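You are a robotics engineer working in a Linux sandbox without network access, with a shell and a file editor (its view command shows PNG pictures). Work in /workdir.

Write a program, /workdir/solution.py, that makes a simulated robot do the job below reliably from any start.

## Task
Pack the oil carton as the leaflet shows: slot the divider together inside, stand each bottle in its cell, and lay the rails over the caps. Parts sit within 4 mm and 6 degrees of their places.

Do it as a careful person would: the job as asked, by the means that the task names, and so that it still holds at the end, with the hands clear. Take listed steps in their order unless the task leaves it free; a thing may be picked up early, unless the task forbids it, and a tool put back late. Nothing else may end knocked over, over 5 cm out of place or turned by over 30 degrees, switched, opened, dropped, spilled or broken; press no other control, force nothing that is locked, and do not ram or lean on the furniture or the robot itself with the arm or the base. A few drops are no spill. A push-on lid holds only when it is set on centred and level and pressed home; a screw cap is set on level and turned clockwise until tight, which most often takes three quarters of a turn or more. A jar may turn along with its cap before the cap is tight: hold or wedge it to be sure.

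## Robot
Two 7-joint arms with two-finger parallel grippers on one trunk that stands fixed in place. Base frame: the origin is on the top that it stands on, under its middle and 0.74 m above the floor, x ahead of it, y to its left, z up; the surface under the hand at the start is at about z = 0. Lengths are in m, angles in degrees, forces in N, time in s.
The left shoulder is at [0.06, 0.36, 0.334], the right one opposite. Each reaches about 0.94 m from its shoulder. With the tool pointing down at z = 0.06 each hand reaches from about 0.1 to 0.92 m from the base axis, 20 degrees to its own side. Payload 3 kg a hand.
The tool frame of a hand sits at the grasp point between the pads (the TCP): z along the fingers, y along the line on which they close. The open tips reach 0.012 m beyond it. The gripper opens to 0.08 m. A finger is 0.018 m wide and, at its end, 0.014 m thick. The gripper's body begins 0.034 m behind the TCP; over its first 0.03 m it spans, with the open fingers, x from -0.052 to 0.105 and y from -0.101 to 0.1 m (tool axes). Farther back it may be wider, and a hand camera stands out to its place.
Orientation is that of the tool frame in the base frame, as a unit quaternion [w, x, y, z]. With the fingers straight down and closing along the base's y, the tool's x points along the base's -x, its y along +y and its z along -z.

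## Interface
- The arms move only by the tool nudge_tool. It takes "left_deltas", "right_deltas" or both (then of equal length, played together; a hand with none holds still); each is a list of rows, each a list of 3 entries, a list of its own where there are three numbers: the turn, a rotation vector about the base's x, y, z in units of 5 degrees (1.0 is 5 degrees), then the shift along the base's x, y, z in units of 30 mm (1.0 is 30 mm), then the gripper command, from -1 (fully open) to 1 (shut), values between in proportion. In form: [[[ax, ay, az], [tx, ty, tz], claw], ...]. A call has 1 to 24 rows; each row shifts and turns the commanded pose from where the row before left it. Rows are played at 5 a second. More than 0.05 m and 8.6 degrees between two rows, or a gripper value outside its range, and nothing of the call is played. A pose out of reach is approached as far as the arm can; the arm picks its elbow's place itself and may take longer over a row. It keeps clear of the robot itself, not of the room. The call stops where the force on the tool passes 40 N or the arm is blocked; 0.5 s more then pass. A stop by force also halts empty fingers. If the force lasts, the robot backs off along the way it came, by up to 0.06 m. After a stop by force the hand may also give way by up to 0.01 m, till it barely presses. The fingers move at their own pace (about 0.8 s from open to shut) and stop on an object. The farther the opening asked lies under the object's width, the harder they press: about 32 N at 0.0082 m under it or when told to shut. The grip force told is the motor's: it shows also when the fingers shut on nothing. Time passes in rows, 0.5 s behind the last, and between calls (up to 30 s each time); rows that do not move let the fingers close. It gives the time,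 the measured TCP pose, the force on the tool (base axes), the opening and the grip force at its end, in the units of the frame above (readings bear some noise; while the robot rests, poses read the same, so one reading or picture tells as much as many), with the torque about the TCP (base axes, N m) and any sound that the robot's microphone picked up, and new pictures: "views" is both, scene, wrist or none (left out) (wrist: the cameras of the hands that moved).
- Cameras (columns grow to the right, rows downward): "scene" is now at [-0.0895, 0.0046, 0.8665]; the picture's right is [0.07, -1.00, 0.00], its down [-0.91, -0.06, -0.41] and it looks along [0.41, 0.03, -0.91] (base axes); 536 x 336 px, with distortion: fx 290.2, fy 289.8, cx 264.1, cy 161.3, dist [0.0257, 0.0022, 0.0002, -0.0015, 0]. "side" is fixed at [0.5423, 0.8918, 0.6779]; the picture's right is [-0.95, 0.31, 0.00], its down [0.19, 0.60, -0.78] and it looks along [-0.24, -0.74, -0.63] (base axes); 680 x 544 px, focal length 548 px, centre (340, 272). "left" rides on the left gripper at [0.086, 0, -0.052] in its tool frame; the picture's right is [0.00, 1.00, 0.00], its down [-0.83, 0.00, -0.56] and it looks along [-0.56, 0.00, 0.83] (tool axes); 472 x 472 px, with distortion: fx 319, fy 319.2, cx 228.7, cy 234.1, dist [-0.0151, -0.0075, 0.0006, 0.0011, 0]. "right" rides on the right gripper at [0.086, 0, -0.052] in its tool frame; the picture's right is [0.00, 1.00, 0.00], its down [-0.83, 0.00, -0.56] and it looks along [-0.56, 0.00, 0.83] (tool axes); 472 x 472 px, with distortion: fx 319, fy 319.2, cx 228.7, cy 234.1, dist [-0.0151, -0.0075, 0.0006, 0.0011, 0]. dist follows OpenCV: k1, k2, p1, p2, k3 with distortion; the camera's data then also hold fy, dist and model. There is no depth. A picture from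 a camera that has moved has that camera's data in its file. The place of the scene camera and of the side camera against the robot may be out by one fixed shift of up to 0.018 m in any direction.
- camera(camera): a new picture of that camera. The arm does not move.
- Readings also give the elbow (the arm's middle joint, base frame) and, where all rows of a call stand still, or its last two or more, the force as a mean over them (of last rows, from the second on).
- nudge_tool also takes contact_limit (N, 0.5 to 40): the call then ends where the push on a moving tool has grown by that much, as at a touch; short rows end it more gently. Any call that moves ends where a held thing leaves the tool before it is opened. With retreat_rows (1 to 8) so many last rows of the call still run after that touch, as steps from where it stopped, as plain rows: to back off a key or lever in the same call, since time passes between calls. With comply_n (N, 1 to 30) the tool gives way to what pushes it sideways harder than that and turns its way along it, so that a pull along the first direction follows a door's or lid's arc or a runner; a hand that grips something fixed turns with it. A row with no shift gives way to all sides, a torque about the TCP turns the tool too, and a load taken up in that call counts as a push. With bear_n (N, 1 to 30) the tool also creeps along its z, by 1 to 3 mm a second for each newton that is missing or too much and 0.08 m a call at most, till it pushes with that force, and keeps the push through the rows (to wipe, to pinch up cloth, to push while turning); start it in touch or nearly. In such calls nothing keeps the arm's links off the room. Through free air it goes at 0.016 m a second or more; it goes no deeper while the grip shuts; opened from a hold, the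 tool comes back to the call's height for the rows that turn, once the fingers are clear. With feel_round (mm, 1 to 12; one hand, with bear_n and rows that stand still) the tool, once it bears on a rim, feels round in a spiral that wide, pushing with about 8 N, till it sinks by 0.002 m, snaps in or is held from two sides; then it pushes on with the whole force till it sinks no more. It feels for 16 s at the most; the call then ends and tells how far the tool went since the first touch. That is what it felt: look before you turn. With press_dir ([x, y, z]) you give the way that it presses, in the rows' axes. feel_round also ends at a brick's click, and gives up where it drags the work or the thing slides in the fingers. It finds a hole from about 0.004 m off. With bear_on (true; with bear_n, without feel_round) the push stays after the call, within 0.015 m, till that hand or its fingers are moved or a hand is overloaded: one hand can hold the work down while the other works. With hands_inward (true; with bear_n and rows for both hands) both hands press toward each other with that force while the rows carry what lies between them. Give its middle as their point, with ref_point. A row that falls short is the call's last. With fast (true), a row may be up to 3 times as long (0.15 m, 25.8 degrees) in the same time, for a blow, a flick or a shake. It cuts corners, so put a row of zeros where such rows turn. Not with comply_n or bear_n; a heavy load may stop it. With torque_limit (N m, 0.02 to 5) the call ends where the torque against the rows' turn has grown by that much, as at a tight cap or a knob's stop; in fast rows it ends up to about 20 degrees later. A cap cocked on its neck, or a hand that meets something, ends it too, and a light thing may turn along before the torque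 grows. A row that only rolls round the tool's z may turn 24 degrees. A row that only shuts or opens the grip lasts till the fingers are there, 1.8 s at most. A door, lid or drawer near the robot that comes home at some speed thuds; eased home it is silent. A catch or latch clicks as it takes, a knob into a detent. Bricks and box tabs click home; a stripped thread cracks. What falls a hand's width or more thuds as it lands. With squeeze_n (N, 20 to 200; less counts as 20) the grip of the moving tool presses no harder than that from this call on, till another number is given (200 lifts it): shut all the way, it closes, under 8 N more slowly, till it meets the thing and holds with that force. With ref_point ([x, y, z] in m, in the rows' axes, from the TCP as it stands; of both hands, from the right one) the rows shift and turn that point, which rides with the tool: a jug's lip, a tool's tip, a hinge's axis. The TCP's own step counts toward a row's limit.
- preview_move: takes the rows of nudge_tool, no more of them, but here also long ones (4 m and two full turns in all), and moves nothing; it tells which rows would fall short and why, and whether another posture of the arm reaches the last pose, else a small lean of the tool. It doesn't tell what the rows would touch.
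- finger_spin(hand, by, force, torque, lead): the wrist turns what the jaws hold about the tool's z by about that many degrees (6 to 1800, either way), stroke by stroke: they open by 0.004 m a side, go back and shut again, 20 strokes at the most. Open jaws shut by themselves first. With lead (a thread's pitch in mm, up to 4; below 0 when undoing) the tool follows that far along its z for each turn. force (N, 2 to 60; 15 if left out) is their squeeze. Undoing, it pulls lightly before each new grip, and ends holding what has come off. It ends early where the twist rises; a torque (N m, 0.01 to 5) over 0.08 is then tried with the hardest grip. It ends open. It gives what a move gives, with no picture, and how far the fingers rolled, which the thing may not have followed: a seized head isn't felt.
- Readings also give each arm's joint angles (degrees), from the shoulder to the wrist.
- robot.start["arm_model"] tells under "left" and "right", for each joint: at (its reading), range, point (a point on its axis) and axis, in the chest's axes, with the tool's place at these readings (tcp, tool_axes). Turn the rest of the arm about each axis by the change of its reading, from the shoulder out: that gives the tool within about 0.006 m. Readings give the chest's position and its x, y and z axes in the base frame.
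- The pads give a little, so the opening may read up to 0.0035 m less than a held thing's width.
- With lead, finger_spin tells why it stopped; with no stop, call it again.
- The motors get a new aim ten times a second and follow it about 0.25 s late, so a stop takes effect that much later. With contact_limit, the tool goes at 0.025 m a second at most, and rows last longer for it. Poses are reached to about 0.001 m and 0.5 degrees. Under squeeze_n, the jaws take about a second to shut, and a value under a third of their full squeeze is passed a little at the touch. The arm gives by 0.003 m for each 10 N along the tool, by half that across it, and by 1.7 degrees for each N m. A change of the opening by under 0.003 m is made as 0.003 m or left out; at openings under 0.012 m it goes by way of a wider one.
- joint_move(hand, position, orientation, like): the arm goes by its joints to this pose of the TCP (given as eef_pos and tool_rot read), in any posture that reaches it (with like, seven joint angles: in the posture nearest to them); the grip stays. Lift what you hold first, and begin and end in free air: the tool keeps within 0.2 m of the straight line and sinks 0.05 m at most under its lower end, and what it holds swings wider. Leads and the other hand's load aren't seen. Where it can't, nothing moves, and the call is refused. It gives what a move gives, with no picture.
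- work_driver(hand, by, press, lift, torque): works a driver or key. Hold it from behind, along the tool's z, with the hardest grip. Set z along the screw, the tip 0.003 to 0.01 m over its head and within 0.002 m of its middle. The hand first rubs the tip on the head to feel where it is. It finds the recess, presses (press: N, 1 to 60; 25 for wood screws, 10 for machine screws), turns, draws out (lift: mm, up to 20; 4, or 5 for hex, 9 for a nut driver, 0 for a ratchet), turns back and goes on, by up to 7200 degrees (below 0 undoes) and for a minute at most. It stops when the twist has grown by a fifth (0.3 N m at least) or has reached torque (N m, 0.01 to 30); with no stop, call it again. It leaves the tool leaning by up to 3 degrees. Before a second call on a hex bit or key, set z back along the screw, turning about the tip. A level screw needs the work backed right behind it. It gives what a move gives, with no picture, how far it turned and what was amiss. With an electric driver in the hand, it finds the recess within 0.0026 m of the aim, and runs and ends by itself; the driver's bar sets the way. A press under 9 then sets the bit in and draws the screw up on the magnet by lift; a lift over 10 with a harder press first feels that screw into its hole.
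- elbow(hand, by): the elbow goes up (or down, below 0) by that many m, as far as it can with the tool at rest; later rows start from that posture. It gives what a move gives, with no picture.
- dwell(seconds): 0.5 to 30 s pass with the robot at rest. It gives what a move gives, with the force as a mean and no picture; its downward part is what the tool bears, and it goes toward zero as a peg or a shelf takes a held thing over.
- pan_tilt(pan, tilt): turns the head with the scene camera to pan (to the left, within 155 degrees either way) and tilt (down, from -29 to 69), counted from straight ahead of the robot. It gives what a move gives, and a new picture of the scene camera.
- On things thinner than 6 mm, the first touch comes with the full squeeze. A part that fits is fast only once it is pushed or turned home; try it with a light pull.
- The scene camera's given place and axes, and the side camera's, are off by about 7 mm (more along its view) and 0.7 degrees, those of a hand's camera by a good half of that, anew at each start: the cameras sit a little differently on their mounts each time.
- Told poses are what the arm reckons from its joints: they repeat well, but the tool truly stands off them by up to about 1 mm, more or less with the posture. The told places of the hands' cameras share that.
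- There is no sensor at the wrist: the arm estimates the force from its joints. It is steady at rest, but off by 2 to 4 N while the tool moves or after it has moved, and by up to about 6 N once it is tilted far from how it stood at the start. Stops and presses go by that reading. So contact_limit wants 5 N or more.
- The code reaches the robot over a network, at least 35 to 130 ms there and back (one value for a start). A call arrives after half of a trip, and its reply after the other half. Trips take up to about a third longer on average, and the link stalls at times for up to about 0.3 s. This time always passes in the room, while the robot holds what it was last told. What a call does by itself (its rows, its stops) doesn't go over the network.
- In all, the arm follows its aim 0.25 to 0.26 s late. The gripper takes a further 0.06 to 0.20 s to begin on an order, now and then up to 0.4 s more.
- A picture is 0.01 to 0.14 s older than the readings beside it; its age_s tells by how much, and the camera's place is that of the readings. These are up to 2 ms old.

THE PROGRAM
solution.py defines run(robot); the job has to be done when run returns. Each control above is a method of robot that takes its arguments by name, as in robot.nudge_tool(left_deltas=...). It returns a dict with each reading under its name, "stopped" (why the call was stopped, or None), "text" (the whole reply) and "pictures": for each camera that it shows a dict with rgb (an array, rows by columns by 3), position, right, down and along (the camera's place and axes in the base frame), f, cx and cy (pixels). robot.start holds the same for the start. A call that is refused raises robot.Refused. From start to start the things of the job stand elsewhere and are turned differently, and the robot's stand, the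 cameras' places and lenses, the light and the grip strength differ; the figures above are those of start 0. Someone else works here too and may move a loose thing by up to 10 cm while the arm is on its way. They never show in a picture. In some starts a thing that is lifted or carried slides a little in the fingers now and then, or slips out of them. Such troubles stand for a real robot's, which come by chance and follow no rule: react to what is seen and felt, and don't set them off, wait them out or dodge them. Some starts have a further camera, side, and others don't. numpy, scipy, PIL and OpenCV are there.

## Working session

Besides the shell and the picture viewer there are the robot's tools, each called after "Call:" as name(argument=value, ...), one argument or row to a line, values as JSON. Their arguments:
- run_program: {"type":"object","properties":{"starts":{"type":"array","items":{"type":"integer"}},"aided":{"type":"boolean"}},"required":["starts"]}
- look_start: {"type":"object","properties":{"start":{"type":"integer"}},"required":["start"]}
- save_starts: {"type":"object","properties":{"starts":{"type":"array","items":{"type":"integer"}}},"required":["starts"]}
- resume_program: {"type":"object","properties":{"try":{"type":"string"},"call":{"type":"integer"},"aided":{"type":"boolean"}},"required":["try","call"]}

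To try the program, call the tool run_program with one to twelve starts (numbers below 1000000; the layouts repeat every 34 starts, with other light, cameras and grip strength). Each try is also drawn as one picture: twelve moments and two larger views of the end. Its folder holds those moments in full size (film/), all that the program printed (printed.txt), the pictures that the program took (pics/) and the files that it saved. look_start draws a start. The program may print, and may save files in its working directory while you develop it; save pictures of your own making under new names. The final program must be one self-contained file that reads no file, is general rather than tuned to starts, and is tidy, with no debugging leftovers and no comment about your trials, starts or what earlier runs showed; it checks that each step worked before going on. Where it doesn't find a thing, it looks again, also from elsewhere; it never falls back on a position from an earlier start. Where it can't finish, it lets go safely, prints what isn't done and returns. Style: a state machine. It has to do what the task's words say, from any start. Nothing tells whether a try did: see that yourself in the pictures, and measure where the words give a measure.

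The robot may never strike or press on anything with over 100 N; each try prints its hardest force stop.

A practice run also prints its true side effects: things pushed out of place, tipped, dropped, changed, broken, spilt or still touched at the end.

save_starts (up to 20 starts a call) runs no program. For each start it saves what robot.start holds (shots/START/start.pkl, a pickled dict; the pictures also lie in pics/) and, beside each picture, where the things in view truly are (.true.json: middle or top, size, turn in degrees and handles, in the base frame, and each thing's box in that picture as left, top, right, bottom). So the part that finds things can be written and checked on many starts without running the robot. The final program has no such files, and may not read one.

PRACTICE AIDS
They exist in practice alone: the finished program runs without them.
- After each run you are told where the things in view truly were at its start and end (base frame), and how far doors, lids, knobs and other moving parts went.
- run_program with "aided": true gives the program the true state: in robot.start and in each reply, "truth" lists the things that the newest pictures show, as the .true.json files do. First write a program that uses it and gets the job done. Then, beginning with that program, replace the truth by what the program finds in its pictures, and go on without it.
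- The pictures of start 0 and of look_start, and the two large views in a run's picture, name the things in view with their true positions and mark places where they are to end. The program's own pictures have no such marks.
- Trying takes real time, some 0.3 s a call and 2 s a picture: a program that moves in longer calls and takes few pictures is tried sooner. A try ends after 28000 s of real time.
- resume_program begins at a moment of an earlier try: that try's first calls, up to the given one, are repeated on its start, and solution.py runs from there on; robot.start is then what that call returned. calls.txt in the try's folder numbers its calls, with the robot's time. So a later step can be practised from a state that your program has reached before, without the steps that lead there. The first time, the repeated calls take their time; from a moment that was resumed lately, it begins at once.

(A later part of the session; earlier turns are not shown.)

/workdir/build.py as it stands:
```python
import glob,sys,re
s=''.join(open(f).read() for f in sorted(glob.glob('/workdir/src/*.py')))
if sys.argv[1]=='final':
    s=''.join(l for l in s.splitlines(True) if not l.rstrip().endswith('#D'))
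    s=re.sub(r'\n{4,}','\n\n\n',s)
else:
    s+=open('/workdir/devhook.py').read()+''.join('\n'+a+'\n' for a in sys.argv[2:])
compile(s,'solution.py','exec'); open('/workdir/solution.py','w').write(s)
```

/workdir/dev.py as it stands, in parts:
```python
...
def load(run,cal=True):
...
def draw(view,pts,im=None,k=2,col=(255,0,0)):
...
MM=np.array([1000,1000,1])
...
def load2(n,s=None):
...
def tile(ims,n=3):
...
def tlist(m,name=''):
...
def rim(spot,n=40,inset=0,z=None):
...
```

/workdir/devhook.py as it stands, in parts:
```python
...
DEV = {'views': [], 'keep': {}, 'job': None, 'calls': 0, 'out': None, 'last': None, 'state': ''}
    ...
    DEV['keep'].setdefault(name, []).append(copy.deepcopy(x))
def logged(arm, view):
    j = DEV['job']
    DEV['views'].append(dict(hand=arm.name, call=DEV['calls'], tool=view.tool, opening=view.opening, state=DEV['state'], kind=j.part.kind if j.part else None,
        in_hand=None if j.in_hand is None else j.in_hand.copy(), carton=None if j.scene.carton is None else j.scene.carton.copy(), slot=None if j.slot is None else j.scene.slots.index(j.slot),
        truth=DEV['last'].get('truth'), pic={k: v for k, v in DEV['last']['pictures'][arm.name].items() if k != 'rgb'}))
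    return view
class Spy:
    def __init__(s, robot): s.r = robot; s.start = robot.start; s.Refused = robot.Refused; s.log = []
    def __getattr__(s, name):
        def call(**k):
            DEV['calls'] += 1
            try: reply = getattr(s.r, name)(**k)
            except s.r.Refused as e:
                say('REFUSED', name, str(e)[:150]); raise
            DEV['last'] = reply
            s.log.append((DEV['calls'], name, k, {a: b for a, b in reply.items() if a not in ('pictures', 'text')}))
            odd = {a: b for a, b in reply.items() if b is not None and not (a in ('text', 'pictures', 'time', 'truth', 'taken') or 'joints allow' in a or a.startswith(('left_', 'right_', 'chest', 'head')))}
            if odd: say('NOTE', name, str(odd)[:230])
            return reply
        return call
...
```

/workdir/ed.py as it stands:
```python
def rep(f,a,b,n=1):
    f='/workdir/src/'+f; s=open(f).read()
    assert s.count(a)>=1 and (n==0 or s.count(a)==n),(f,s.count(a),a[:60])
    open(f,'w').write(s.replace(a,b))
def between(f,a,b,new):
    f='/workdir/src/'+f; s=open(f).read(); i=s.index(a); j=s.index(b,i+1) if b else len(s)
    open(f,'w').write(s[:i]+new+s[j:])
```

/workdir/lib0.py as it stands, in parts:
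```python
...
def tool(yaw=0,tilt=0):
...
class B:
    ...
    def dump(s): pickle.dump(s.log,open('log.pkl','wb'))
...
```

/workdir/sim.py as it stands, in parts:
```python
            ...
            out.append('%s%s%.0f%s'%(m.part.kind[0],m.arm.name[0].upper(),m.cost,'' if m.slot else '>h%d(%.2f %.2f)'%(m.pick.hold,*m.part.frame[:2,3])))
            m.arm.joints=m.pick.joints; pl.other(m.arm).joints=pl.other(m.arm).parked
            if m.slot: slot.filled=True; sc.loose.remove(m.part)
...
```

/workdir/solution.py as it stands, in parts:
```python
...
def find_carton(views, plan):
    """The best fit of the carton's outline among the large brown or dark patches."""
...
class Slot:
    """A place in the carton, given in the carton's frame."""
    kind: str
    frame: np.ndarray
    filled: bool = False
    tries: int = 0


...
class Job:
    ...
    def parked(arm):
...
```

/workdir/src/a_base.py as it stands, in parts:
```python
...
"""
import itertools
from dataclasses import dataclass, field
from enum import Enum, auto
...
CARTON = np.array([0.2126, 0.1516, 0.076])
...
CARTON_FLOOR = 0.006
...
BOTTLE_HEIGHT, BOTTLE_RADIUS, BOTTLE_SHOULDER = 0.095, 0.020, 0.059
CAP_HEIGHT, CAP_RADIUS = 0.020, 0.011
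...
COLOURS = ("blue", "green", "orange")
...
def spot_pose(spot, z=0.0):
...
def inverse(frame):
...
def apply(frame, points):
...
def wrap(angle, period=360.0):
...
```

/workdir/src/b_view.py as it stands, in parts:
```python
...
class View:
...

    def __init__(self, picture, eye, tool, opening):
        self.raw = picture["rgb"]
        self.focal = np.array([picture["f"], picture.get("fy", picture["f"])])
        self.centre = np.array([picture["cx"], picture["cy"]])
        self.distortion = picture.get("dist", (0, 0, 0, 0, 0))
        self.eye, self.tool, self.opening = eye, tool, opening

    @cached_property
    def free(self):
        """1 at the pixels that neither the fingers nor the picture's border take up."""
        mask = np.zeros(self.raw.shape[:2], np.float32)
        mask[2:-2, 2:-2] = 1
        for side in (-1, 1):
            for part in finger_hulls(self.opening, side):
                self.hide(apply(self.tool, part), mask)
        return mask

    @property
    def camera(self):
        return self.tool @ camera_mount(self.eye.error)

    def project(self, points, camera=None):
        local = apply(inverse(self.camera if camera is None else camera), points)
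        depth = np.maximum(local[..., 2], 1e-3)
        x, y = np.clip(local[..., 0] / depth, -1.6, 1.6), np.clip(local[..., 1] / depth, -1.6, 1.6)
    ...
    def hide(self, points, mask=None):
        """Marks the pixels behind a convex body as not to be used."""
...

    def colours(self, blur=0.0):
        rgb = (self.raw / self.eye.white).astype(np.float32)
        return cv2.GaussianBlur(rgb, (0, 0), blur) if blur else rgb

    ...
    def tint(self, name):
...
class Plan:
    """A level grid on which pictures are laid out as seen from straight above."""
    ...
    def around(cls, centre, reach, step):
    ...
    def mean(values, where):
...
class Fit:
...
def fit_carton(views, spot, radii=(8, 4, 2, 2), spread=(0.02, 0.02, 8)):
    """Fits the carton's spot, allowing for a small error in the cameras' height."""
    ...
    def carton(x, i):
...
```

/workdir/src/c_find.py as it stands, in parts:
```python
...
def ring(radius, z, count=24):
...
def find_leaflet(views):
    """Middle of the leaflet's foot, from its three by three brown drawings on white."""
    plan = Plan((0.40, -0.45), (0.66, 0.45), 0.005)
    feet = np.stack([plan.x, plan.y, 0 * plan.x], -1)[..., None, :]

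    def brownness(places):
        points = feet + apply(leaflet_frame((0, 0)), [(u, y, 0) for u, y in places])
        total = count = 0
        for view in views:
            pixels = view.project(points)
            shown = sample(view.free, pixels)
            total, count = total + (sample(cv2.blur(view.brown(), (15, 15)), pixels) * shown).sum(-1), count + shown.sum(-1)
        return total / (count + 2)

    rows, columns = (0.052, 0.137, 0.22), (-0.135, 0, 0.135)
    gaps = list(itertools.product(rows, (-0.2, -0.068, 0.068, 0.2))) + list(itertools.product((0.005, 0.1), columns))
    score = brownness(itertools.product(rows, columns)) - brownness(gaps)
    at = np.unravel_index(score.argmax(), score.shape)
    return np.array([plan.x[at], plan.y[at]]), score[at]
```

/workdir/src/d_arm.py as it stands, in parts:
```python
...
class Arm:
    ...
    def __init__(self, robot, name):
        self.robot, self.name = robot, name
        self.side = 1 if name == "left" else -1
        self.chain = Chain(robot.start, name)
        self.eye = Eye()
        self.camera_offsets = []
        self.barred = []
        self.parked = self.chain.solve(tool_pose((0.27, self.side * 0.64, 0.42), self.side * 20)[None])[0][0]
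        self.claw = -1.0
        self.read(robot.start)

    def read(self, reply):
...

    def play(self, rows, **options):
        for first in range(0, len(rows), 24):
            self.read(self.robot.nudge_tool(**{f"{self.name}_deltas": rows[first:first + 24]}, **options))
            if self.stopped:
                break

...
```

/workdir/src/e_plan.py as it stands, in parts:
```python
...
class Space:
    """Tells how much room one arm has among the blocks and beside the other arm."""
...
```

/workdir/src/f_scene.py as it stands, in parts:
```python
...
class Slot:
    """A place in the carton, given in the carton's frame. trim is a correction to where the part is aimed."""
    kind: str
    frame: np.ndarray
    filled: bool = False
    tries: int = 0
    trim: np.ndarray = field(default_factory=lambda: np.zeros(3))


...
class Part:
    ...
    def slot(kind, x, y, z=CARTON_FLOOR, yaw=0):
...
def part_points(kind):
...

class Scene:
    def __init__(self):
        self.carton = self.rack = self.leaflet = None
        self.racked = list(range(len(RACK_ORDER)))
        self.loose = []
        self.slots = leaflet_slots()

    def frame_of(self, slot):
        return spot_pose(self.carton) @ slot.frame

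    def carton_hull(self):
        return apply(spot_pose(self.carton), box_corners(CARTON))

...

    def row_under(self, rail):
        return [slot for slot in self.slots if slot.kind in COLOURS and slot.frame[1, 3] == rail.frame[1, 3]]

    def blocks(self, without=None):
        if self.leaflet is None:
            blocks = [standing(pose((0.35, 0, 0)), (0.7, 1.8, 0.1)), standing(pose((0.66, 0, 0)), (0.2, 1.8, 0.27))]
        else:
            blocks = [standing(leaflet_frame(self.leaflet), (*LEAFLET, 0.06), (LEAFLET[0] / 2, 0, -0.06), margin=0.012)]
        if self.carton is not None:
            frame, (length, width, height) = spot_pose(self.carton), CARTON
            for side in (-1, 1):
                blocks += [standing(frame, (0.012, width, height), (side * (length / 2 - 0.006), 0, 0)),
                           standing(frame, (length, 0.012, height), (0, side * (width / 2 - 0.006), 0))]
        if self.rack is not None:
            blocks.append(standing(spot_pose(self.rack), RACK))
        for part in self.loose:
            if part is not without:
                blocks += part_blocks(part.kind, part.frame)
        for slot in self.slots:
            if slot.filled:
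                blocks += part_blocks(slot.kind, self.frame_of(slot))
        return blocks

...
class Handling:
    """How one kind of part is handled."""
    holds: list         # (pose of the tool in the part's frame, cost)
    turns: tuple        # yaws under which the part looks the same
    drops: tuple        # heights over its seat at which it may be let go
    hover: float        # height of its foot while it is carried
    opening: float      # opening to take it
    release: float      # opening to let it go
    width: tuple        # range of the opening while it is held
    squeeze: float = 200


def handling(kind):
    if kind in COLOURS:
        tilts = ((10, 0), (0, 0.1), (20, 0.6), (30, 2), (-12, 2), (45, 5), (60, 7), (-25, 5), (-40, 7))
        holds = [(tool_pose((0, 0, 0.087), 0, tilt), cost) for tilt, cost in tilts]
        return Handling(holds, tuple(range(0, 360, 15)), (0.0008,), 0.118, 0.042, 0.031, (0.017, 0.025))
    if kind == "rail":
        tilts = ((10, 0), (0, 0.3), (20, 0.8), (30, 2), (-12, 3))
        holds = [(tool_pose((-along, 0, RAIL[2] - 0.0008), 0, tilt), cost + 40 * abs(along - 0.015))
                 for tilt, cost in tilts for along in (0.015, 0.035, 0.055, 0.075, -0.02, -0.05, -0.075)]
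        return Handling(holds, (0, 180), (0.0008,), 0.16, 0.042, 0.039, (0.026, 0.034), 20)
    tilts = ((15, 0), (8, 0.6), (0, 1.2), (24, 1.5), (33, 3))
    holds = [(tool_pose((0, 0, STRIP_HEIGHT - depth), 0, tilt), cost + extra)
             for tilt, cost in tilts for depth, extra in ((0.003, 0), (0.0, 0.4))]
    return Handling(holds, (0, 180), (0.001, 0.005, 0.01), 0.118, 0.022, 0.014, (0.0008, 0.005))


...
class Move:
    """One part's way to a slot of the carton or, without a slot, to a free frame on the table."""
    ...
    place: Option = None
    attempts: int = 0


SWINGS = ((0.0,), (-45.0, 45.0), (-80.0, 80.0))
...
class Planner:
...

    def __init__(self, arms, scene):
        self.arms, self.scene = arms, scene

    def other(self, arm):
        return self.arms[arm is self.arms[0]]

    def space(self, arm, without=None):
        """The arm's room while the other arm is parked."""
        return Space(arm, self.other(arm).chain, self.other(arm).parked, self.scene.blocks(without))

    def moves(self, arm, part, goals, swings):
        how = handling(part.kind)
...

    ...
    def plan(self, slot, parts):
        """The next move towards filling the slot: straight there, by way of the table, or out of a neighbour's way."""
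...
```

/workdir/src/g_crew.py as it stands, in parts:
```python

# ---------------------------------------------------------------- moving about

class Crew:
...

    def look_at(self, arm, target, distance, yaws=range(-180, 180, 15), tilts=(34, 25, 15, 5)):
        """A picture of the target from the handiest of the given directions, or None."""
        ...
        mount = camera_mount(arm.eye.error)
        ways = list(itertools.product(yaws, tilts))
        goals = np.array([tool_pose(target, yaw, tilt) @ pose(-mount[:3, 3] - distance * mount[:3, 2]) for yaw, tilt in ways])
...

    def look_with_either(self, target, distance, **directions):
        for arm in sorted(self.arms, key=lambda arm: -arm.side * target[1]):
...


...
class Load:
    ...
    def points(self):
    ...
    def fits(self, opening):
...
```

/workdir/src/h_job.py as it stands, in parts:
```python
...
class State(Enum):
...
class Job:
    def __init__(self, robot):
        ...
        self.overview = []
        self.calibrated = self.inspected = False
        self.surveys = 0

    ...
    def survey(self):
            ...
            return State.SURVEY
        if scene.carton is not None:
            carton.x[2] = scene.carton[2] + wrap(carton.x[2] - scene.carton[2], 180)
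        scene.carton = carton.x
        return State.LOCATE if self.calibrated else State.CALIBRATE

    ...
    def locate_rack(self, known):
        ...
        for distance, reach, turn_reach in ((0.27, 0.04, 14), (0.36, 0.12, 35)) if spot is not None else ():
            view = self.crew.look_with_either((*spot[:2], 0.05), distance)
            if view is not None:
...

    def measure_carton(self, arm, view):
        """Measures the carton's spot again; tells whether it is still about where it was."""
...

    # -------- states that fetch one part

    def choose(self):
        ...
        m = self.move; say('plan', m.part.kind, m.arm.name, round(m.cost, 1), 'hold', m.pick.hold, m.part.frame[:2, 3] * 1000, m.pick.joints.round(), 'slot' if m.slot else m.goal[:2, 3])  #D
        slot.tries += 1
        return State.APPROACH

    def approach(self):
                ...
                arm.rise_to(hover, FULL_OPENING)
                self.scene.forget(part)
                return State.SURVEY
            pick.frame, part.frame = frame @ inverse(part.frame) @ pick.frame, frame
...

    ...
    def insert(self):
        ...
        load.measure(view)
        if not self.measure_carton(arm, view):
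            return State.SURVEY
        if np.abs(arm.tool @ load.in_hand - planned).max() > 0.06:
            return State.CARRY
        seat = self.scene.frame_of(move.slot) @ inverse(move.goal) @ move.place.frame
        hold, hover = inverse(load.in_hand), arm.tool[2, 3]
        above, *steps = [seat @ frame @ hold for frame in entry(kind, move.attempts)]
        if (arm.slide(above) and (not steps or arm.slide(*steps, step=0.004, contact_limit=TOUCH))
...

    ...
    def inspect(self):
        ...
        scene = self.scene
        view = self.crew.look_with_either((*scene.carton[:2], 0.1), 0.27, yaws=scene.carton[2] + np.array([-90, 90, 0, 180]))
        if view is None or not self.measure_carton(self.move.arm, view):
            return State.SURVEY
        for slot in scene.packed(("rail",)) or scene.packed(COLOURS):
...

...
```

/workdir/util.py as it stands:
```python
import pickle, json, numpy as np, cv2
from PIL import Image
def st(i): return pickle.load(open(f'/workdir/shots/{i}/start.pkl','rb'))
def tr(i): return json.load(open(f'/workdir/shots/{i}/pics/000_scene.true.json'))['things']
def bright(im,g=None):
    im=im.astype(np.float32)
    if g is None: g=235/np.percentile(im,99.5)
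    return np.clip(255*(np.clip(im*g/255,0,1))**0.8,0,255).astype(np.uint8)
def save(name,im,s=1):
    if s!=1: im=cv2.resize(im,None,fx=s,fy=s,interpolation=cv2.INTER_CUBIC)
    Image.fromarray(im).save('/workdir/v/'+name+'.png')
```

```bash
cd /workdir && cat > p.py <<'E'
from ed import *
rep('a_base.py','import itertools\n','import copy\nimport itertools\n')
rep('b_view.py','''    def colours(self, blur=0.0):''','''    def without(self, hulls):
        """The same view with the convex bodies hidden."""
        view = copy.copy(self)
        view.free = self.free.copy()
        for hull in hulls:
            view.hide(hull)
        return view

    def colours(self, blur=0.0):''')
rep('c_find.py','return np.array([plan.x[at], plan.y[at]]), score[at]','return np.array([plan.x[at], plan.y[at]])')
rep('d_arm.py','''        self.claw = -1.0
''','''        self.claw = -1.0
        self.load = None
''')
rep('d_arm.py','''    def play(self, rows, **options):''','''    def lost_load(self):
        return self.load is not None and not self.load.fits(self.opening)

    def load_hulls(self):
        return [] if self.load is None else [apply(self.tool, self.load.points())]

    def play(self, rows, **options):''')
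rep('f_scene.py','''    """A place in the carton, given in the carton's frame. trim is a correction to where the part is aimed."""''','''    """A place in the carton, given in the carton's frame."""''')
rep('f_scene.py','''    trim: np.ndarray = field(default_factory=lambda: np.zeros(3))
''','')
rep('f_scene.py','''class Scene:
''','''def part_hull(kind, frame):
    return apply(frame, part_points(kind))


class Scene:
''')
between('f_scene.py','    def row_under(self, rail):','    def blocks(self','''    def packed(self, kinds):
        return [slot for slot in self.slots if slot.filled and slot.kind in kinds]

    def packed_hulls(self):
        """Hulls of the packed parts that stand out over the carton's rim."""
        cap = np.vstack([ring(CAP_RADIUS, BOTTLE_HEIGHT), ring(CAP_RADIUS, CARTON[2] - CARTON_FLOOR)])
        return ([apply(self.frame_of(slot), cap) for slot in self.packed(COLOURS)]
                + [part_hull("rail", self.frame_of(slot)) for slot in self.packed(("rail",))])

    def take(self, part):
        self.loose.remove(part)
        self.racked = [i for i in self.racked if i != part.rack_index]

    def leave(self, part):
        self.loose.append(part)
        if part.rack_index is not None:
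            self.racked.append(part.rack_index)

''')
rep('f_scene.py','''    squeeze: float = 200
''','''    engaged: float      # height over its seat under which it finds its own way down
    squeeze: float = 200
''')
rep('f_scene.py','(0.017, 0.025))','(0.015, 0.025), 0.02)')
rep('f_scene.py','(0.026, 0.034), 20)','(0.026, 0.034), 0.005, 20)')
rep('f_scene.py','(0.0008, 0.005))','(0.0008, 0.005), 0.03)')
rep('f_scene.py','''    attempts: int = 0
''','''    attempts: int = 0
    tried: list = field(default_factory=list)
''')
between('f_scene.py','    def __init__(self, arms, scene):','    def moves(self','''    def __init__(self, arms, scene):
        self.arms, self.scene = arms, scene

    def space(self, arm, without=None):
        """The arm's room while the other arm is parked."""
        other = self.arms[arm is self.arms[0]]
        return Space(arm, other.chain, other.parked, self.scene.blocks(without))

''')
rep('h_job.py','''                self.scene.forget(part)
''','''                if part.slot is not None:
                    self.scene.take(part)
''')
E
python p.py; echo >> src/f_scene.py; sed -i 's/pl.other(m.arm).joints=pl.other(m.arm).parked/o=arms[m.arm is arms[0]]; o.joints=o.parked/' sim.py
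python - <<'E'
s=open('/workdir/devhook.py').read()
a=s.index("def logged"); b=s.index("class Spy")
s=s[:a]+'''def logged(arm, view):
    j = DEV['job']; m = j.move
    DEV['views'].append(dict(hand=arm.name, call=DEV['calls'], tool=view.tool, opening=view.opening, state=DEV['state'], kind=m.part.kind if m else None,
        in_hand=None if arm.load is None else arm.load.in_hand.copy(), carton=None if j.scene.carton is None else j.scene.carton.copy(), slot=None if m is None or m.slot is None else j.scene.slots.index(m.slot),
        filled=[s.filled for s in j.scene.slots], truth=DEV['last'].get('truth'), pic={k: v for k, v in DEV['last']['pictures'][arm.name].items() if k != 'rgb'}))
    return view
'''+s[b:]
open('/workdir/devhook.py','w').write(s)
E
cat > t.py <<'E'
from dev import *
def say(*a): pass
# carton measure on run 009 views against truth
res=[]
for s in (0,3,4,5,7,9,10,12):
    V,D=load2(9,s)
    for i,m in enumerate(D['views']):
        if m['state'] not in('INSERT','VERIFY') or (m['state']=='INSERT' and D['views'][i-1]['state']=='INSERT'): continue
        t=tlist(m,'carton')
        if not t: continue
        t=np.r_[t[0]['centre'][:2],t[0]['yaw']]
        sc=Scene(); sc.carton=m['carton']
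        for k in range(m['slot']+(m['state']=='VERIFY')): sc.slots[k].filled=True
        v=V[i]; h=sc.packed_hulls()+([part_hull(m['kind'],v.tool@m['in_hand'])] if m['in_hand'] is not None else [])
        v=v.without(h)
        near,far=fit_carton([v],sc.carton,(3,2,2),(0.0007,0.0007,0.4)),fit_carton([v],sc.carton)
        def e(f): d=f.x-t; d[2]=wrap(d[2],180); return d*MM
        fit=far if far.support>near.support+0.04 else near
        res.append((s,i,m['slot'],m['state'][0],e(near),e(far),near.support,far.support,e(fit),fit is far,near.seen))
pickle.dump(res,open('/tmp/res.pkl','wb'))
for s in (0,3,4,5,7,9,10,12):
    R=[r for r in res if r[0]==s]; E=np.array([r[8] for r in R]); F=np.array([r[5] for r in R])
    print(s,len(R),'mean',E.mean(0),'sd',E.std(0),'max',np.abs(E).max(0),'| far sd',F.std(0),'max',np.abs(F).max(0),'min sup %.2f'%min(max(r[6],r[7]) for r in R),'far used',sum(r[9] for r in R))
for r in res:
    if np.abs(r[8][:2]).max()>1.6 or max(r[6],r[7])<0.75: print(r[:4],r[4],r[5],'%.2f %.2f seen %.2f'%(r[6],r[7],r[10]))
E
OMP_NUM_THREADS=1 python t.py
```

```text
0 32 mean [-0.06 -0.21 -0.01] sd [0.46 0.5  0.16] max [1.34 1.16 0.32] | far sd [0.46 0.51 0.17] max [1.35 1.18 0.37] min sup 0.90 far used 3
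3 30 mean [-0.16  0.06  0.36] sd [0.15 0.28 0.33] max [0.43 0.7  0.61] | far sd [0.21 0.29 0.33] max [0.58 0.7  0.62] min sup 0.72 far used 3
4 16 mean [ 0.01 -0.13  0.25] sd [0.33 0.2  0.1 ] max [0.62 0.58 0.53] | far sd [0.33 0.21 0.11] max [0.61 0.57 0.53] min sup 0.97 far used 0
5 32 mean [-0.29  0.24  0.16] sd [0.44 0.38 0.12] max [0.86 1.19 0.33] | far sd [0.44 0.4  0.12] max [0.86 1.19 0.34] min sup 0.93 far used 1
7 24 mean [ 0.17  0.05 -0.25] sd [1.25 0.4  0.25] max [4.24 0.82 0.55] | far sd [1.28 0.41 0.24] max [4.45 0.82 0.54] min sup 0.73 far used 3
9 16 mean [-0.   0.3  0.4] sd [0.37 0.24 0.14] max [0.68 0.74 0.61] | far sd [0.38 0.25 0.14] max [0.72 0.75 0.62] min sup 0.86 far used 1
10 32 mean [ 0.11 -0.27 -0.21] sd [0.31 0.6  0.41] max [0.59 3.24 0.57] | far sd [0.33 0.66 0.41] max [0.7  3.53 0.59] min sup 0.90 far used 0
12 40 mean [-0.25  0.02  0.09] sd [0.34 0.43 0.14] max [0.87 1.01 0.45] | far sd [0.32 0.46 0.15] max [0.87 1.08 0.45] min sup 0.80 far used 6
(3, 50, 5, 'V') [0.44 0.02 0.52] [0.31 0.02 0.53] 0.66 0.72 seen 0.56
(7, 54, 6, 'I') [ 0.24 -0.25 -0.27] [ 3.87 -0.16 -0.31] 0.84 1.00 seen 0.60
(7, 56, 6, 'V') [ 4.24 -0.24 -0.46] [ 4.45 -0.06 -0.38] 0.97 0.99 seen 0.80
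(7, 60, 7, 'I') [ 4.48 -0.48 -0.38] [-0.86 -0.82 -0.32] 0.59 0.73 seen 0.51
(10, 60, 7, 'I') [ 0.1  -3.24 -0.56] [-0.01 -0.36 -0.52] 1.00 1.00 seen 0.36
```

```bash
cd /workdir && cat > t.py <<'E'
from dev import *
ims=[]
for s,i in ((7,54),(7,56),(7,60),(10,60),(3,50),(10,56)):
    V,D=load2(9,s); m=D['views'][i]; v=V[i]
    t=tlist(m,'carton'); t=np.r_[t[0]['centre'][:2],t[0]['yaw']]
    im=draw(v,rim(t),k=1); im=draw(v,rim(t,z=0),im,k=1,col=(0,255,0)); ims.append(im)
    print(s,i,(m['carton']-t)*MM, apply(inverse(spot_pose(t)),v.camera[:3,3]))
save('a',tile(ims,3))
E
OMP_NUM_THREADS=1 python t.py
```

```text
7 54 [-0.14 -0.25 -0.36] [-0.11  0.11  0.27]
7 56 [ 3.83 -1.03 -0.58] [-0.11  0.11  0.27]
7 60 [ 4.47 -0.2  -0.4 ] [ 0.06 -0.13  0.26]
10 60 [  0.57  -3.4  179.43] [-0.07 -0.02  0.27]
3 50 [0.56 0.25 0.48] [-0.12  0.02  0.26]
10 56 [  0.68  -0.45 179.36] [ 0.12 -0.1   0.27]
```

View /workdir/v/a.png

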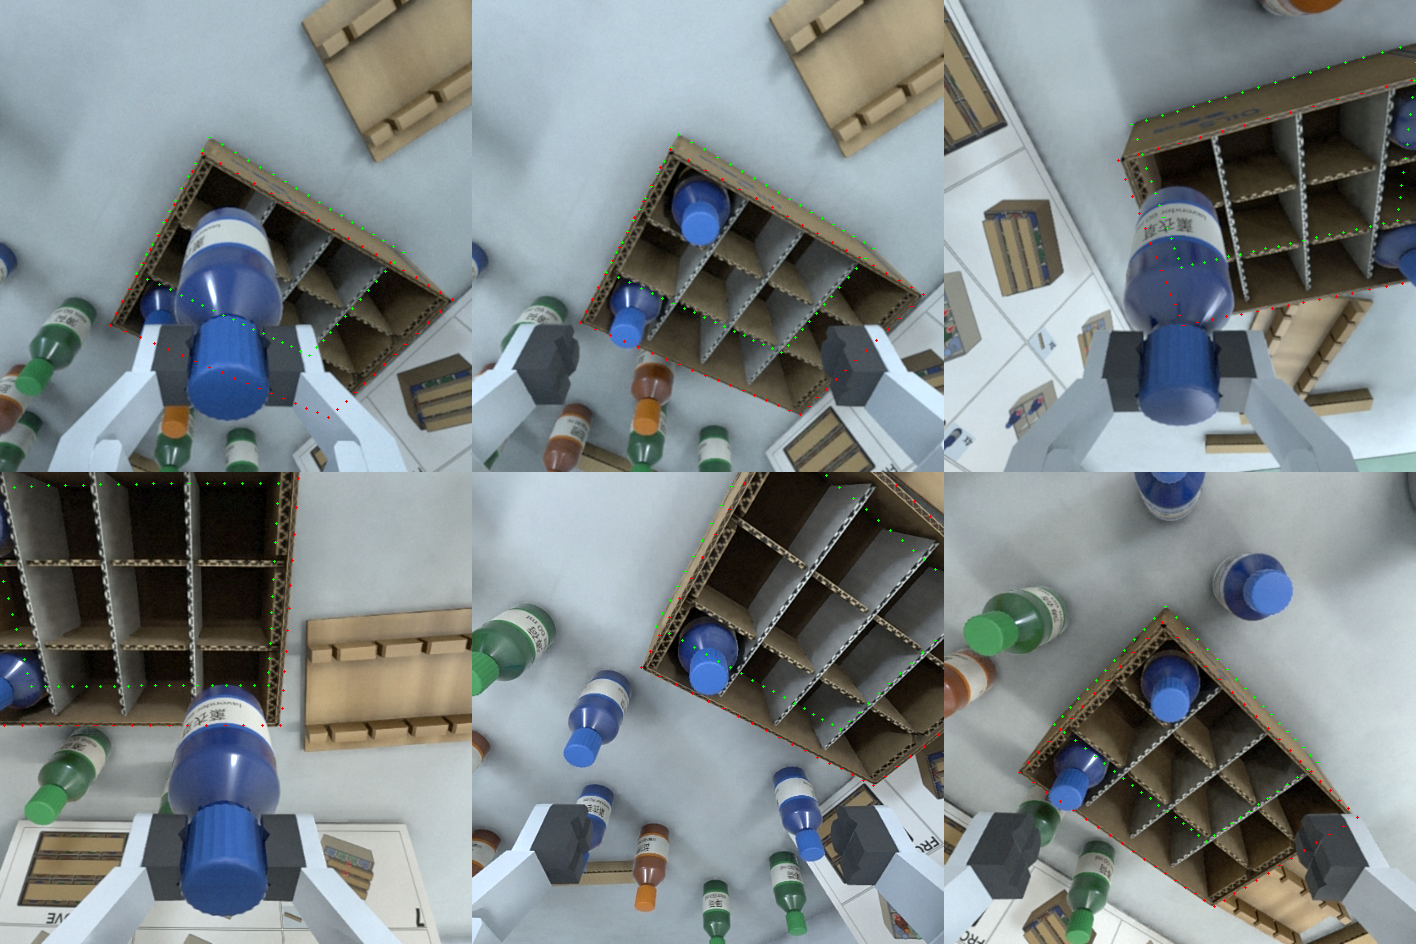

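```bash
cd /workdir && cat > t.py <<'E'
from dev import *
import os
def say(*a): pass
if not os.path.exists('/tmp/cv.pkl'):
  C=[]
  for s in (0,3,4,5,7,9,10,12):
    V,D=load2(9,s)
    for i,m in enumerate(D['views']):
        if m['state'] not in('INSERT','VERIFY') or (m['state']=='INSERT' and D['views'][i-1]['state']=='INSERT'): continue
        t=tlist(m,'carton')
        if not t: continue
        t=np.r_[t[0]['centre'][:2],t[0]['yaw']]; t[2]=m['carton'][2]+wrap(t[2]-m['carton'][2],180)
        C.append((s,i,t,m['slot']+(m['state']=='VERIFY')))
  pickle.dump(C,open('/tmp/cv.pkl','wb'))
C=pickle.load(open('/tmp/cv.pkl','rb')); VV={s:load2(9,s)[0] for s in (0,3,4,5,7,9,10,12)}
lo,hi=map(float,sys.argv[1:3])
rng=np.random.default_rng(0); out={0:[],3:[],8:[]}
for s,i,t,n in C:
    v=VV[s][i]; m=v.m; sc=Scene(); sc.carton=t
    v.not_blue=-np.clip(v.colours()[...,2],lo,hi); v.not_table=v.tint("card")+np.minimum(-np.minimum(v.colours()[...,2],hi),-0.45)
    for k in range(n): sc.slots[k].filled=True
    v=v.without(sc.packed_hulls()+([part_hull(m['kind'],v.tool@m['in_hand'])] if m['in_hand'] is not None else []))
    for d in out:
        a=rng.uniform(0,6.28); p=t+np.r_[d*1e-3*np.cos(a),d*1e-3*np.sin(a),rng.normal()*d*0.2]
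        near,far=fit_carton([v],p,(3,2,2),(0.0007,0.0007,0.4)),fit_carton([v],p)
        fit=far if far.support>near.support+0.04 else near
        out[d].append(np.r_[(fit.x-t)*MM,fit.support,np.abs((far.x-t)[:2]).max()*1000,s,i])
for d,E in out.items():
    E=np.array(E); e=np.abs(E[:,:2]).max(1)
    print(lo,hi,d,'rms',np.sqrt((E[e<1.6,:3]**2).mean(0)),'bad',(e>1.6).sum(),'bad&accepted',((e>1.6)&(E[:,3]>0.6)).sum(),'far bad',(E[:,4]>1.6).sum(),'sup p5 %.2f'%np.percentile(E[:,3],5),[(int(r[5]),int(r[6]),round(float(np.abs(r[:2]).max()),1),round(float(r[3]),2)) for r in E[e>1.6]][:7])
E
export OMP_NUM_THREADS=1; python t.py 0 9; (python t.py 0 0.85 > /tmp/o1 &  python t.py 0.3 0.85 > /tmp/o2; wait); cat /tmp/o1 /tmp/o2;  (python t.py 0.4 0.85 > /tmp/o1 &  python t.py 0.3 0.7 > /tmp/o2; wait); cat /tmp/o1 /tmp/o2
```

```text
0.0 9.0 0 rms [0.38 0.37 0.3 ] bad 1 bad&accepted 1 far bad 2 sup p5 0.90 [(7, 54, 3.9, 1.0)]
0.0 9.0 3 rms [0.43 0.44 0.33] bad 31 bad&accepted 31 far bad 20 sup p5 0.75 [(0, 20, 2.8, 0.91), (0, 30, 2.3, 0.71), (0, 34, 2.0, 0.68), (0, 41, 2.7, 0.95), (0, 90, 3.1, 1.0), (3, 13, 2.6, 0.91), (3, 20, 2.8, 0.9)]
0.0 9.0 8 rms [0.45 0.49 0.4 ] bad 91 bad&accepted 76 far bad 91 sup p5 0.47 [(0, 13, 9.1, 0.84), (0, 16, 9.2, 0.71), (0, 20, 9.2, 0.88), (0, 23, 8.6, 0.76), (0, 27, 9.8, 0.69), (0, 37, 2.9, 0.9), (0, 41, 9.1, 0.64)]
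0.0 0.85 0 rms [0.38 0.37 0.29] bad 1 bad&accepted 1 far bad 10 sup p5 0.91 [(7, 54, 3.5, 0.99)]
0.0 0.85 3 rms [0.43 0.48 0.33] bad 47 bad&accepted 43 far bad 36 sup p5 0.71 [(0, 20, 2.7, 0.92), (0, 30, 2.3, 0.77), (0, 34, 2.0, 0.67), (0, 41, 2.7, 0.95), (0, 60, 2.5, 0.58), (0, 62, 1.9, 0.55), (0, 72, 2.5, 0.97)]
0.0 0.85 8 rms [0.48 0.51 0.41] bad 111 bad&accepted 84 far bad 111 sup p5 0.45 [(0, 13, 9.0, 0.87), (0, 16, 9.2, 0.74), (0, 20, 9.2, 0.88), (0, 23, 8.6, 0.75), (0, 27, 9.7, 0.69), (0, 37, 2.8, 0.92), (0, 41, 9.1, 0.64)]
0.3 0.85 0 rms [0.37 0.38 0.29] bad 1 bad&accepted 1 far bad 1 sup p5 0.89 [(7, 54, 3.5, 1.0)]
0.3 0.85 3 rms [0.44 0.47 0.32] bad 8 bad&accepted 8 far bad 4 sup p5 0.89 [(0, 72, 2.6, 0.97), (3, 48, 3.0, 0.73), (5, 44, 2.6, 0.98), (7, 13, 2.8, 0.93), (7, 54, 3.5, 1.0), (10, 110, 2.8, 0.85), (12, 116, 3.0, 0.98)]
0.3 0.85 8 rms [0.42 0.46 0.34] bad 63 bad&accepted 42 far bad 63 sup p5 0.50 [(0, 13, 8.9, 0.85), (0, 16, 9.0, 0.73), (0, 20, 2.7, 0.84), (0, 23, 8.4, 0.72), (0, 27, 9.6, 0.61), (0, 41, 9.1, 0.72), (0, 48, 10.1, 0.68)]
0.4 0.85 0 rms [0.38 0.38 0.29] bad 1 bad&accepted 1 far bad 1 sup p5 0.81 [(7, 54, 3.6, 0.99)]
0.4 0.85 3 rms [0.44 0.47 0.33] bad 6 bad&accepted 6 far bad 2 sup p5 0.80 [(3, 48, 3.0, 0.73), (4, 54, 3.0, 0.67), (5, 68, 1.6, 0.98), (7, 54, 3.6, 1.0), (12, 116, 3.0, 0.98), (12, 132, 3.0, 1.0)]
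0.4 0.85 8 rms [0.43 0.45 0.33] bad 51 bad&accepted 23 far bad 51 sup p5 0.44 [(0, 13, 8.7, 0.72), (0, 16, 9.0, 0.61), (0, 20, 2.8, 0.73), (0, 23, 8.4, 0.6), (0, 27, 6.9, 0.48), (0, 48, 7.7, 0.59), (0, 78, 8.6, 0.54)]
0.3 0.7 0 rms [0.37 0.38 0.28] bad 1 bad&accepted 1 far bad 6 sup p5 0.87 [(7, 54, 3.1, 0.93)]
0.3 0.7 3 rms [0.41 0.47 0.32] bad 15 bad&accepted 12 far bad 12 sup p5 0.85 [(0, 60, 2.7, 0.63), (0, 62, 1.8, 0.56), (0, 72, 2.5, 0.97), (4, 13, 2.7, 0.92), (4, 23, 2.7, 0.78), (4, 34, 3.2, 0.7), (5, 44, 2.5, 0.99)]
0.3 0.7 8 rms [0.42 0.44 0.34] bad 76 bad&accepted 48 far bad 76 sup p5 0.49 [(0, 13, 8.8, 0.85), (0, 16, 9.0, 0.73), (0, 20, 2.7, 0.84), (0, 23, 8.4, 0.72), (0, 27, 9.5, 0.61), (0, 41, 9.0, 0.41), (0, 44, 7.8, 0.65)]
```

```bash
cd /workdir && cat > p.py <<'E'
from ed import *
between('b_view.py','''    @cached_property
    def not_blue(self):''','''    @cached_property
    def whiteness''','''    @cached_property
    def not_blue(self):
        """Falls from card to the table, and is flat within the card and on brighter things."""
        return -np.clip(self.colours()[..., 2], 0.35, 0.85)

    @cached_property
    def not_table(self):
        return self.tint("card") + np.minimum(self.not_blue, -0.45)

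''')
between('h_job.py','    def measure_carton(self','    # -------- states that fetch','''    def confirm_carton(self, arm, view):
        """Trims the carton's spot by a close view; tells whether that view leaves no doubt of it."""
        scene = self.scene
        view = view.without(scene.packed_hulls() + arm.load_hulls())
        near = fit_carton([view], scene.carton, (3, 2, 2), (0.0007, 0.0007, 0.4))
        far = fit_carton([view], scene.carton, (16, 10, 5, 3, 2))
        if self.overlooked:
            agrees = near.support > 0.5
        else:
            agrees = near.support > max(0.7, far.support - 0.04) and far.sigma[:2].max() < 0.001
        say('carton', agrees, (near.x - scene.carton) * MM, round(near.support, 2), (far.x - scene.carton) * MM, round(far.support, 2), far.sigma * MM)  #D
        if agrees:
            scene.carton = near.x
        return agrees

    def overlook(self, arms):
        """Finds the carton anew from straight above it; gives that view, or None."""
        scene = self.scene
        view = self.crew.look_with(arms, (*scene.carton[:2], CARTON[2]), 0.26, scene.carton[2] + np.arange(0, 360, 30))
        fit = view and find_carton([view], Plan.around(scene.carton, 0.3, 0.005))
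        say('overlook', fit and ((fit.x - scene.carton) * MM, round(fit.support, 2)))  #D
        if fit is None or fit.support < 0.5:
            return None
        scene.move_carton(fit.x)
        scene.move_carton(fit_carton([view.without(scene.packed_hulls())], scene.carton, (3, 2, 2)).x)
        self.overlooked = True
        return view

''')
rep('h_job.py','''        if scene.carton is not None:
            carton.x[2] = scene.carton[2] + wrap(carton.x[2] - scene.carton[2], 180)
        scene.carton = carton.x
''','''        scene.move_carton(carton.x)
''')
rep('f_scene.py','''    def carton_hull(self):''','''    def move_carton(self, spot):
        """Takes the carton's new spot; it looks the same after half a turn, so its ends are kept."""
        yaw = spot[2] if self.carton is None else self.carton[2] + wrap(spot[2] - self.carton[2], 180)
        self.carton = np.r_[spot[:2], yaw]

    def carton_hull(self):''')
rep('h_job.py','self.calibrated = self.inspected = False','self.calibrated = self.overlooked = self.inspected = False')
rep('h_job.py','''        if not self.measure_carton(arm, view):
            return State.SURVEY
        if np.abs''','''        if not self.confirm_carton(arm, view):
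            return State.CARRY if self.overlook([arm]) else State.SURVEY
        if np.abs''')
rep('h_job.py','''        hold, hover = inverse(load.in_hand), arm.tool[2, 3]
''','''        hold, hover, self.overlooked = inverse(load.in_hand), arm.tool[2, 3], False
''')
rep('h_job.py','''        self.measure_carton(arm, view)
        part.frame''','''        if not self.confirm_carton(arm, view):
            self.overlook([arm])
        part.frame''')
rep('h_job.py','''        view = self.crew.look_with_either((*scene.carton[:2], 0.1), 0.27, yaws=scene.carton[2] + np.array([-90, 90, 0, 180]))
        if view is None or not self.measure_carton(self.move.arm, view):
''','''        view = self.overlook(self.arms)
        if view is None:
''')
rep('h_job.py','''        slot.tries += 1
''','''        slot.tries, self.overlooked = slot.tries + 1, False
''')
rep('h_job.py','self.crew.look_with_either((*spot[:2], 0.05), distance)','self.crew.look_with(self.arms, (*spot[:2], 0.05), distance, range(0, 360, 15))')
between('g_crew.py','    def look_with_either','# ------','''    def look_with(self, arms, target, distance, yaws):
        """A picture of the target by one of the arms, by choice the one on its side; or None."""
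        views = (self.look_at(arm, target, distance, yaws) for arm in sorted(arms, key=lambda arm: -arm.side * target[1]))
        return next((view for view in views if view is not None), None)


''')
rep('g_crew.py','def look_at(self, arm, target, distance, yaws=range(-180, 180, 15), tilts=(34, 25, 15, 5)):','def look_at(self, arm, target, distance, yaws):')
rep('g_crew.py','itertools.product(yaws, tilts))','itertools.product(yaws, (34, 25, 15, 5)))')
E
python p.py && python build.py dev && python -m pyflakes solution.py 2>/dev/null | head
```

```text
(no output)
```

Call:
run_program(
  starts=[3,12],
  aided=true,
)

```text
start 3: the program ran to its end; ended at 752 s after 664 calls; force stops 0; side effects: none; picture: runs/011_start3/film.png
truly, at the start (base frame, m): oil carton middle [0.37, 0.066, 0.038], turned 2.0 degrees; short strip middle [0.374, 0.185, 0.039], turned -176.0 degrees; short strip middle [0.371, 0.22, 0.039], turned -176.0 degrees; short strip middle [0.369, 0.255, 0.039], turned -176.0 degrees; long strip middle [0.366, 0.29, 0.039], turned -176.0 degrees; long strip middle [0.363, 0.325, 0.039], turned -176.0 degrees; blue oil bottle middle [0.301, -0.234, 0.048], turned 91.0 degrees; green oil bottle middle [0.539, -0.337, 0.048], turned 127.0 degrees; green oil bottle middle [0.065, -0.162, 0.048], turned 48.0 degrees; blue oil bottle middle [0.255, -0.087, 0.048], turned 28.0 degrees; orange oil bottle middle [0.203, -0.4, 0.048], turned 132.0 degrees; orange oil bottle middle [0.081, -0.061, 0.048], turned -81.0 degrees; orange oil bottle middle [0.393, -0.263, 0.048], turned 154.0 degrees; orange oil bottle middle [0.154, -0.229, 0.048], turned -47.0 degrees; blue oil bottle middle [0.477, -0.089, 0.048], turned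 -125.0 degrees; green oil bottle middle [0.175, -0.065, 0.048], turned -141.0 degrees
truly, at the end (base frame, m): oil carton middle [0.367, 0.066, 0.038], turned 2.0 degrees; short strip middle [0.416, 0.068, 0.037], turned 92.0 degrees; short strip middle [0.318, 0.065, 0.037], turned 92.0 degrees; short strip middle [0.367, 0.066, 0.037], turned 92.0 degrees; long strip middle [0.368, 0.042, 0.037], turned -179.0 degrees; long strip middle [0.367, 0.091, 0.037], turned -179.0 degrees; blue oil bottle middle [0.441, 0.118, 0.054], turned 137.0 degrees; green oil bottle middle [0.344, 0.017, 0.054], turned 158.0 degrees; green oil bottle middle [0.39, 0.116, 0.054], turned -26.0 degrees; blue oil bottle middle [0.443, 0.02, 0.054], turned -15.0 degrees; orange oil bottle middle [0.441, 0.068, 0.054], turned 133.0 degrees; orange oil bottle middle [0.344, 0.065, 0.054], turned -50.0 degrees; orange oil bottle middle [0.293, 0.064, 0.054], turned 170.0 degrees; orange oil bottle middle [0.391, 0.067, 0.054], turned -90.0 degrees; blue oil bottle middle [0.293, 0.113, 0.054], turned -138.0 degrees; green oil bottle middle [0.343, 0.114, 0.054], turned -125.0 degrees
Not packed: rail, rail, rail

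start 12: the program ran to its end; ended at 951 s after 772 calls; force stops 0; side effects: none; picture: runs/011_start12/film.png
truly, at the start (base frame, m): oil carton middle [0.264, 0.17, 0.038], turned -90.0 degrees; short strip middle [0.318, 0.329, 0.039], turned 161.0 degrees; short strip middle [0.329, 0.363, 0.039], turned 161.0 degrees; short strip middle [0.341, 0.396, 0.039], turned 161.0 degrees; long strip middle [0.352, 0.429, 0.039], turned 161.0 degrees; long strip middle [0.364, 0.462, 0.039], turned 161.0 degrees; blue oil bottle middle [0.285, 0.017, 0.048], turned -145.0 degrees; green oil bottle middle [0.124, 0.133, 0.048], turned -94.0 degrees; green oil bottle middle [0.399, 0.081, 0.048], turned 60.0 degrees; blue oil bottle middle [0.428, 0.23, 0.048], turned -149.0 degrees; orange oil bottle middle [0.074, -0.082, 0.048], turned -110.0 degrees; orange oil bottle middle [0.285, -0.064, 0.048], turned -163.0 degrees; orange oil bottle middle [0.178, -0.031, 0.048], turned 71.0 degrees; orange oil bottle middle [0.529, -0.123, 0.048], turned -31.0 degrees; blue oil bottle middle [0.512, -0.205, 0.048], turned 138.0 degrees; green oil bottle middle [0.243, -0.133, 0.048], turned 112.0 degrees
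truly, at the end (base frame, m): oil carton middle [0.259, 0.17, 0.038], turned -90.0 degrees; short strip middle [0.26, 0.169, 0.037], turned 180.0 degrees; short strip middle [0.259, 0.121, 0.037], turned 180.0 degrees; short strip middle [0.26, 0.219, 0.037], turned 179.0 degrees; long strip middle [0.235, 0.17, 0.037], turned 90.0 degrees; long strip middle [0.284, 0.17, 0.037], turned 90.0 degrees; blue oil bottle middle [0.21, 0.244, 0.054], turned -131.0 degrees; green oil bottle middle [0.21, 0.195, 0.054], turned -50.0 degrees; green oil bottle middle [0.308, 0.145, 0.054], turned 75.0 degrees; blue oil bottle middle [0.309, 0.097, 0.054], turned -104.0 degrees; orange oil bottle middle [0.259, 0.244, 0.054], turned -125.0 degrees; orange oil bottle middle [0.258, 0.145, 0.054], turned -178.0 degrees; orange oil bottle middle [0.259, 0.194, 0.054], turned 41.0 degrees; orange oil bottle middle [0.259, 0.096, 0.054], turned 29.0 degrees; blue oil bottle middle [0.21, 0.097, 0.054], turned 152.0 degrees; green oil bottle middle [0.308, 0.195, 0.054], turned 157.0 degrees
Not packed: rail
```

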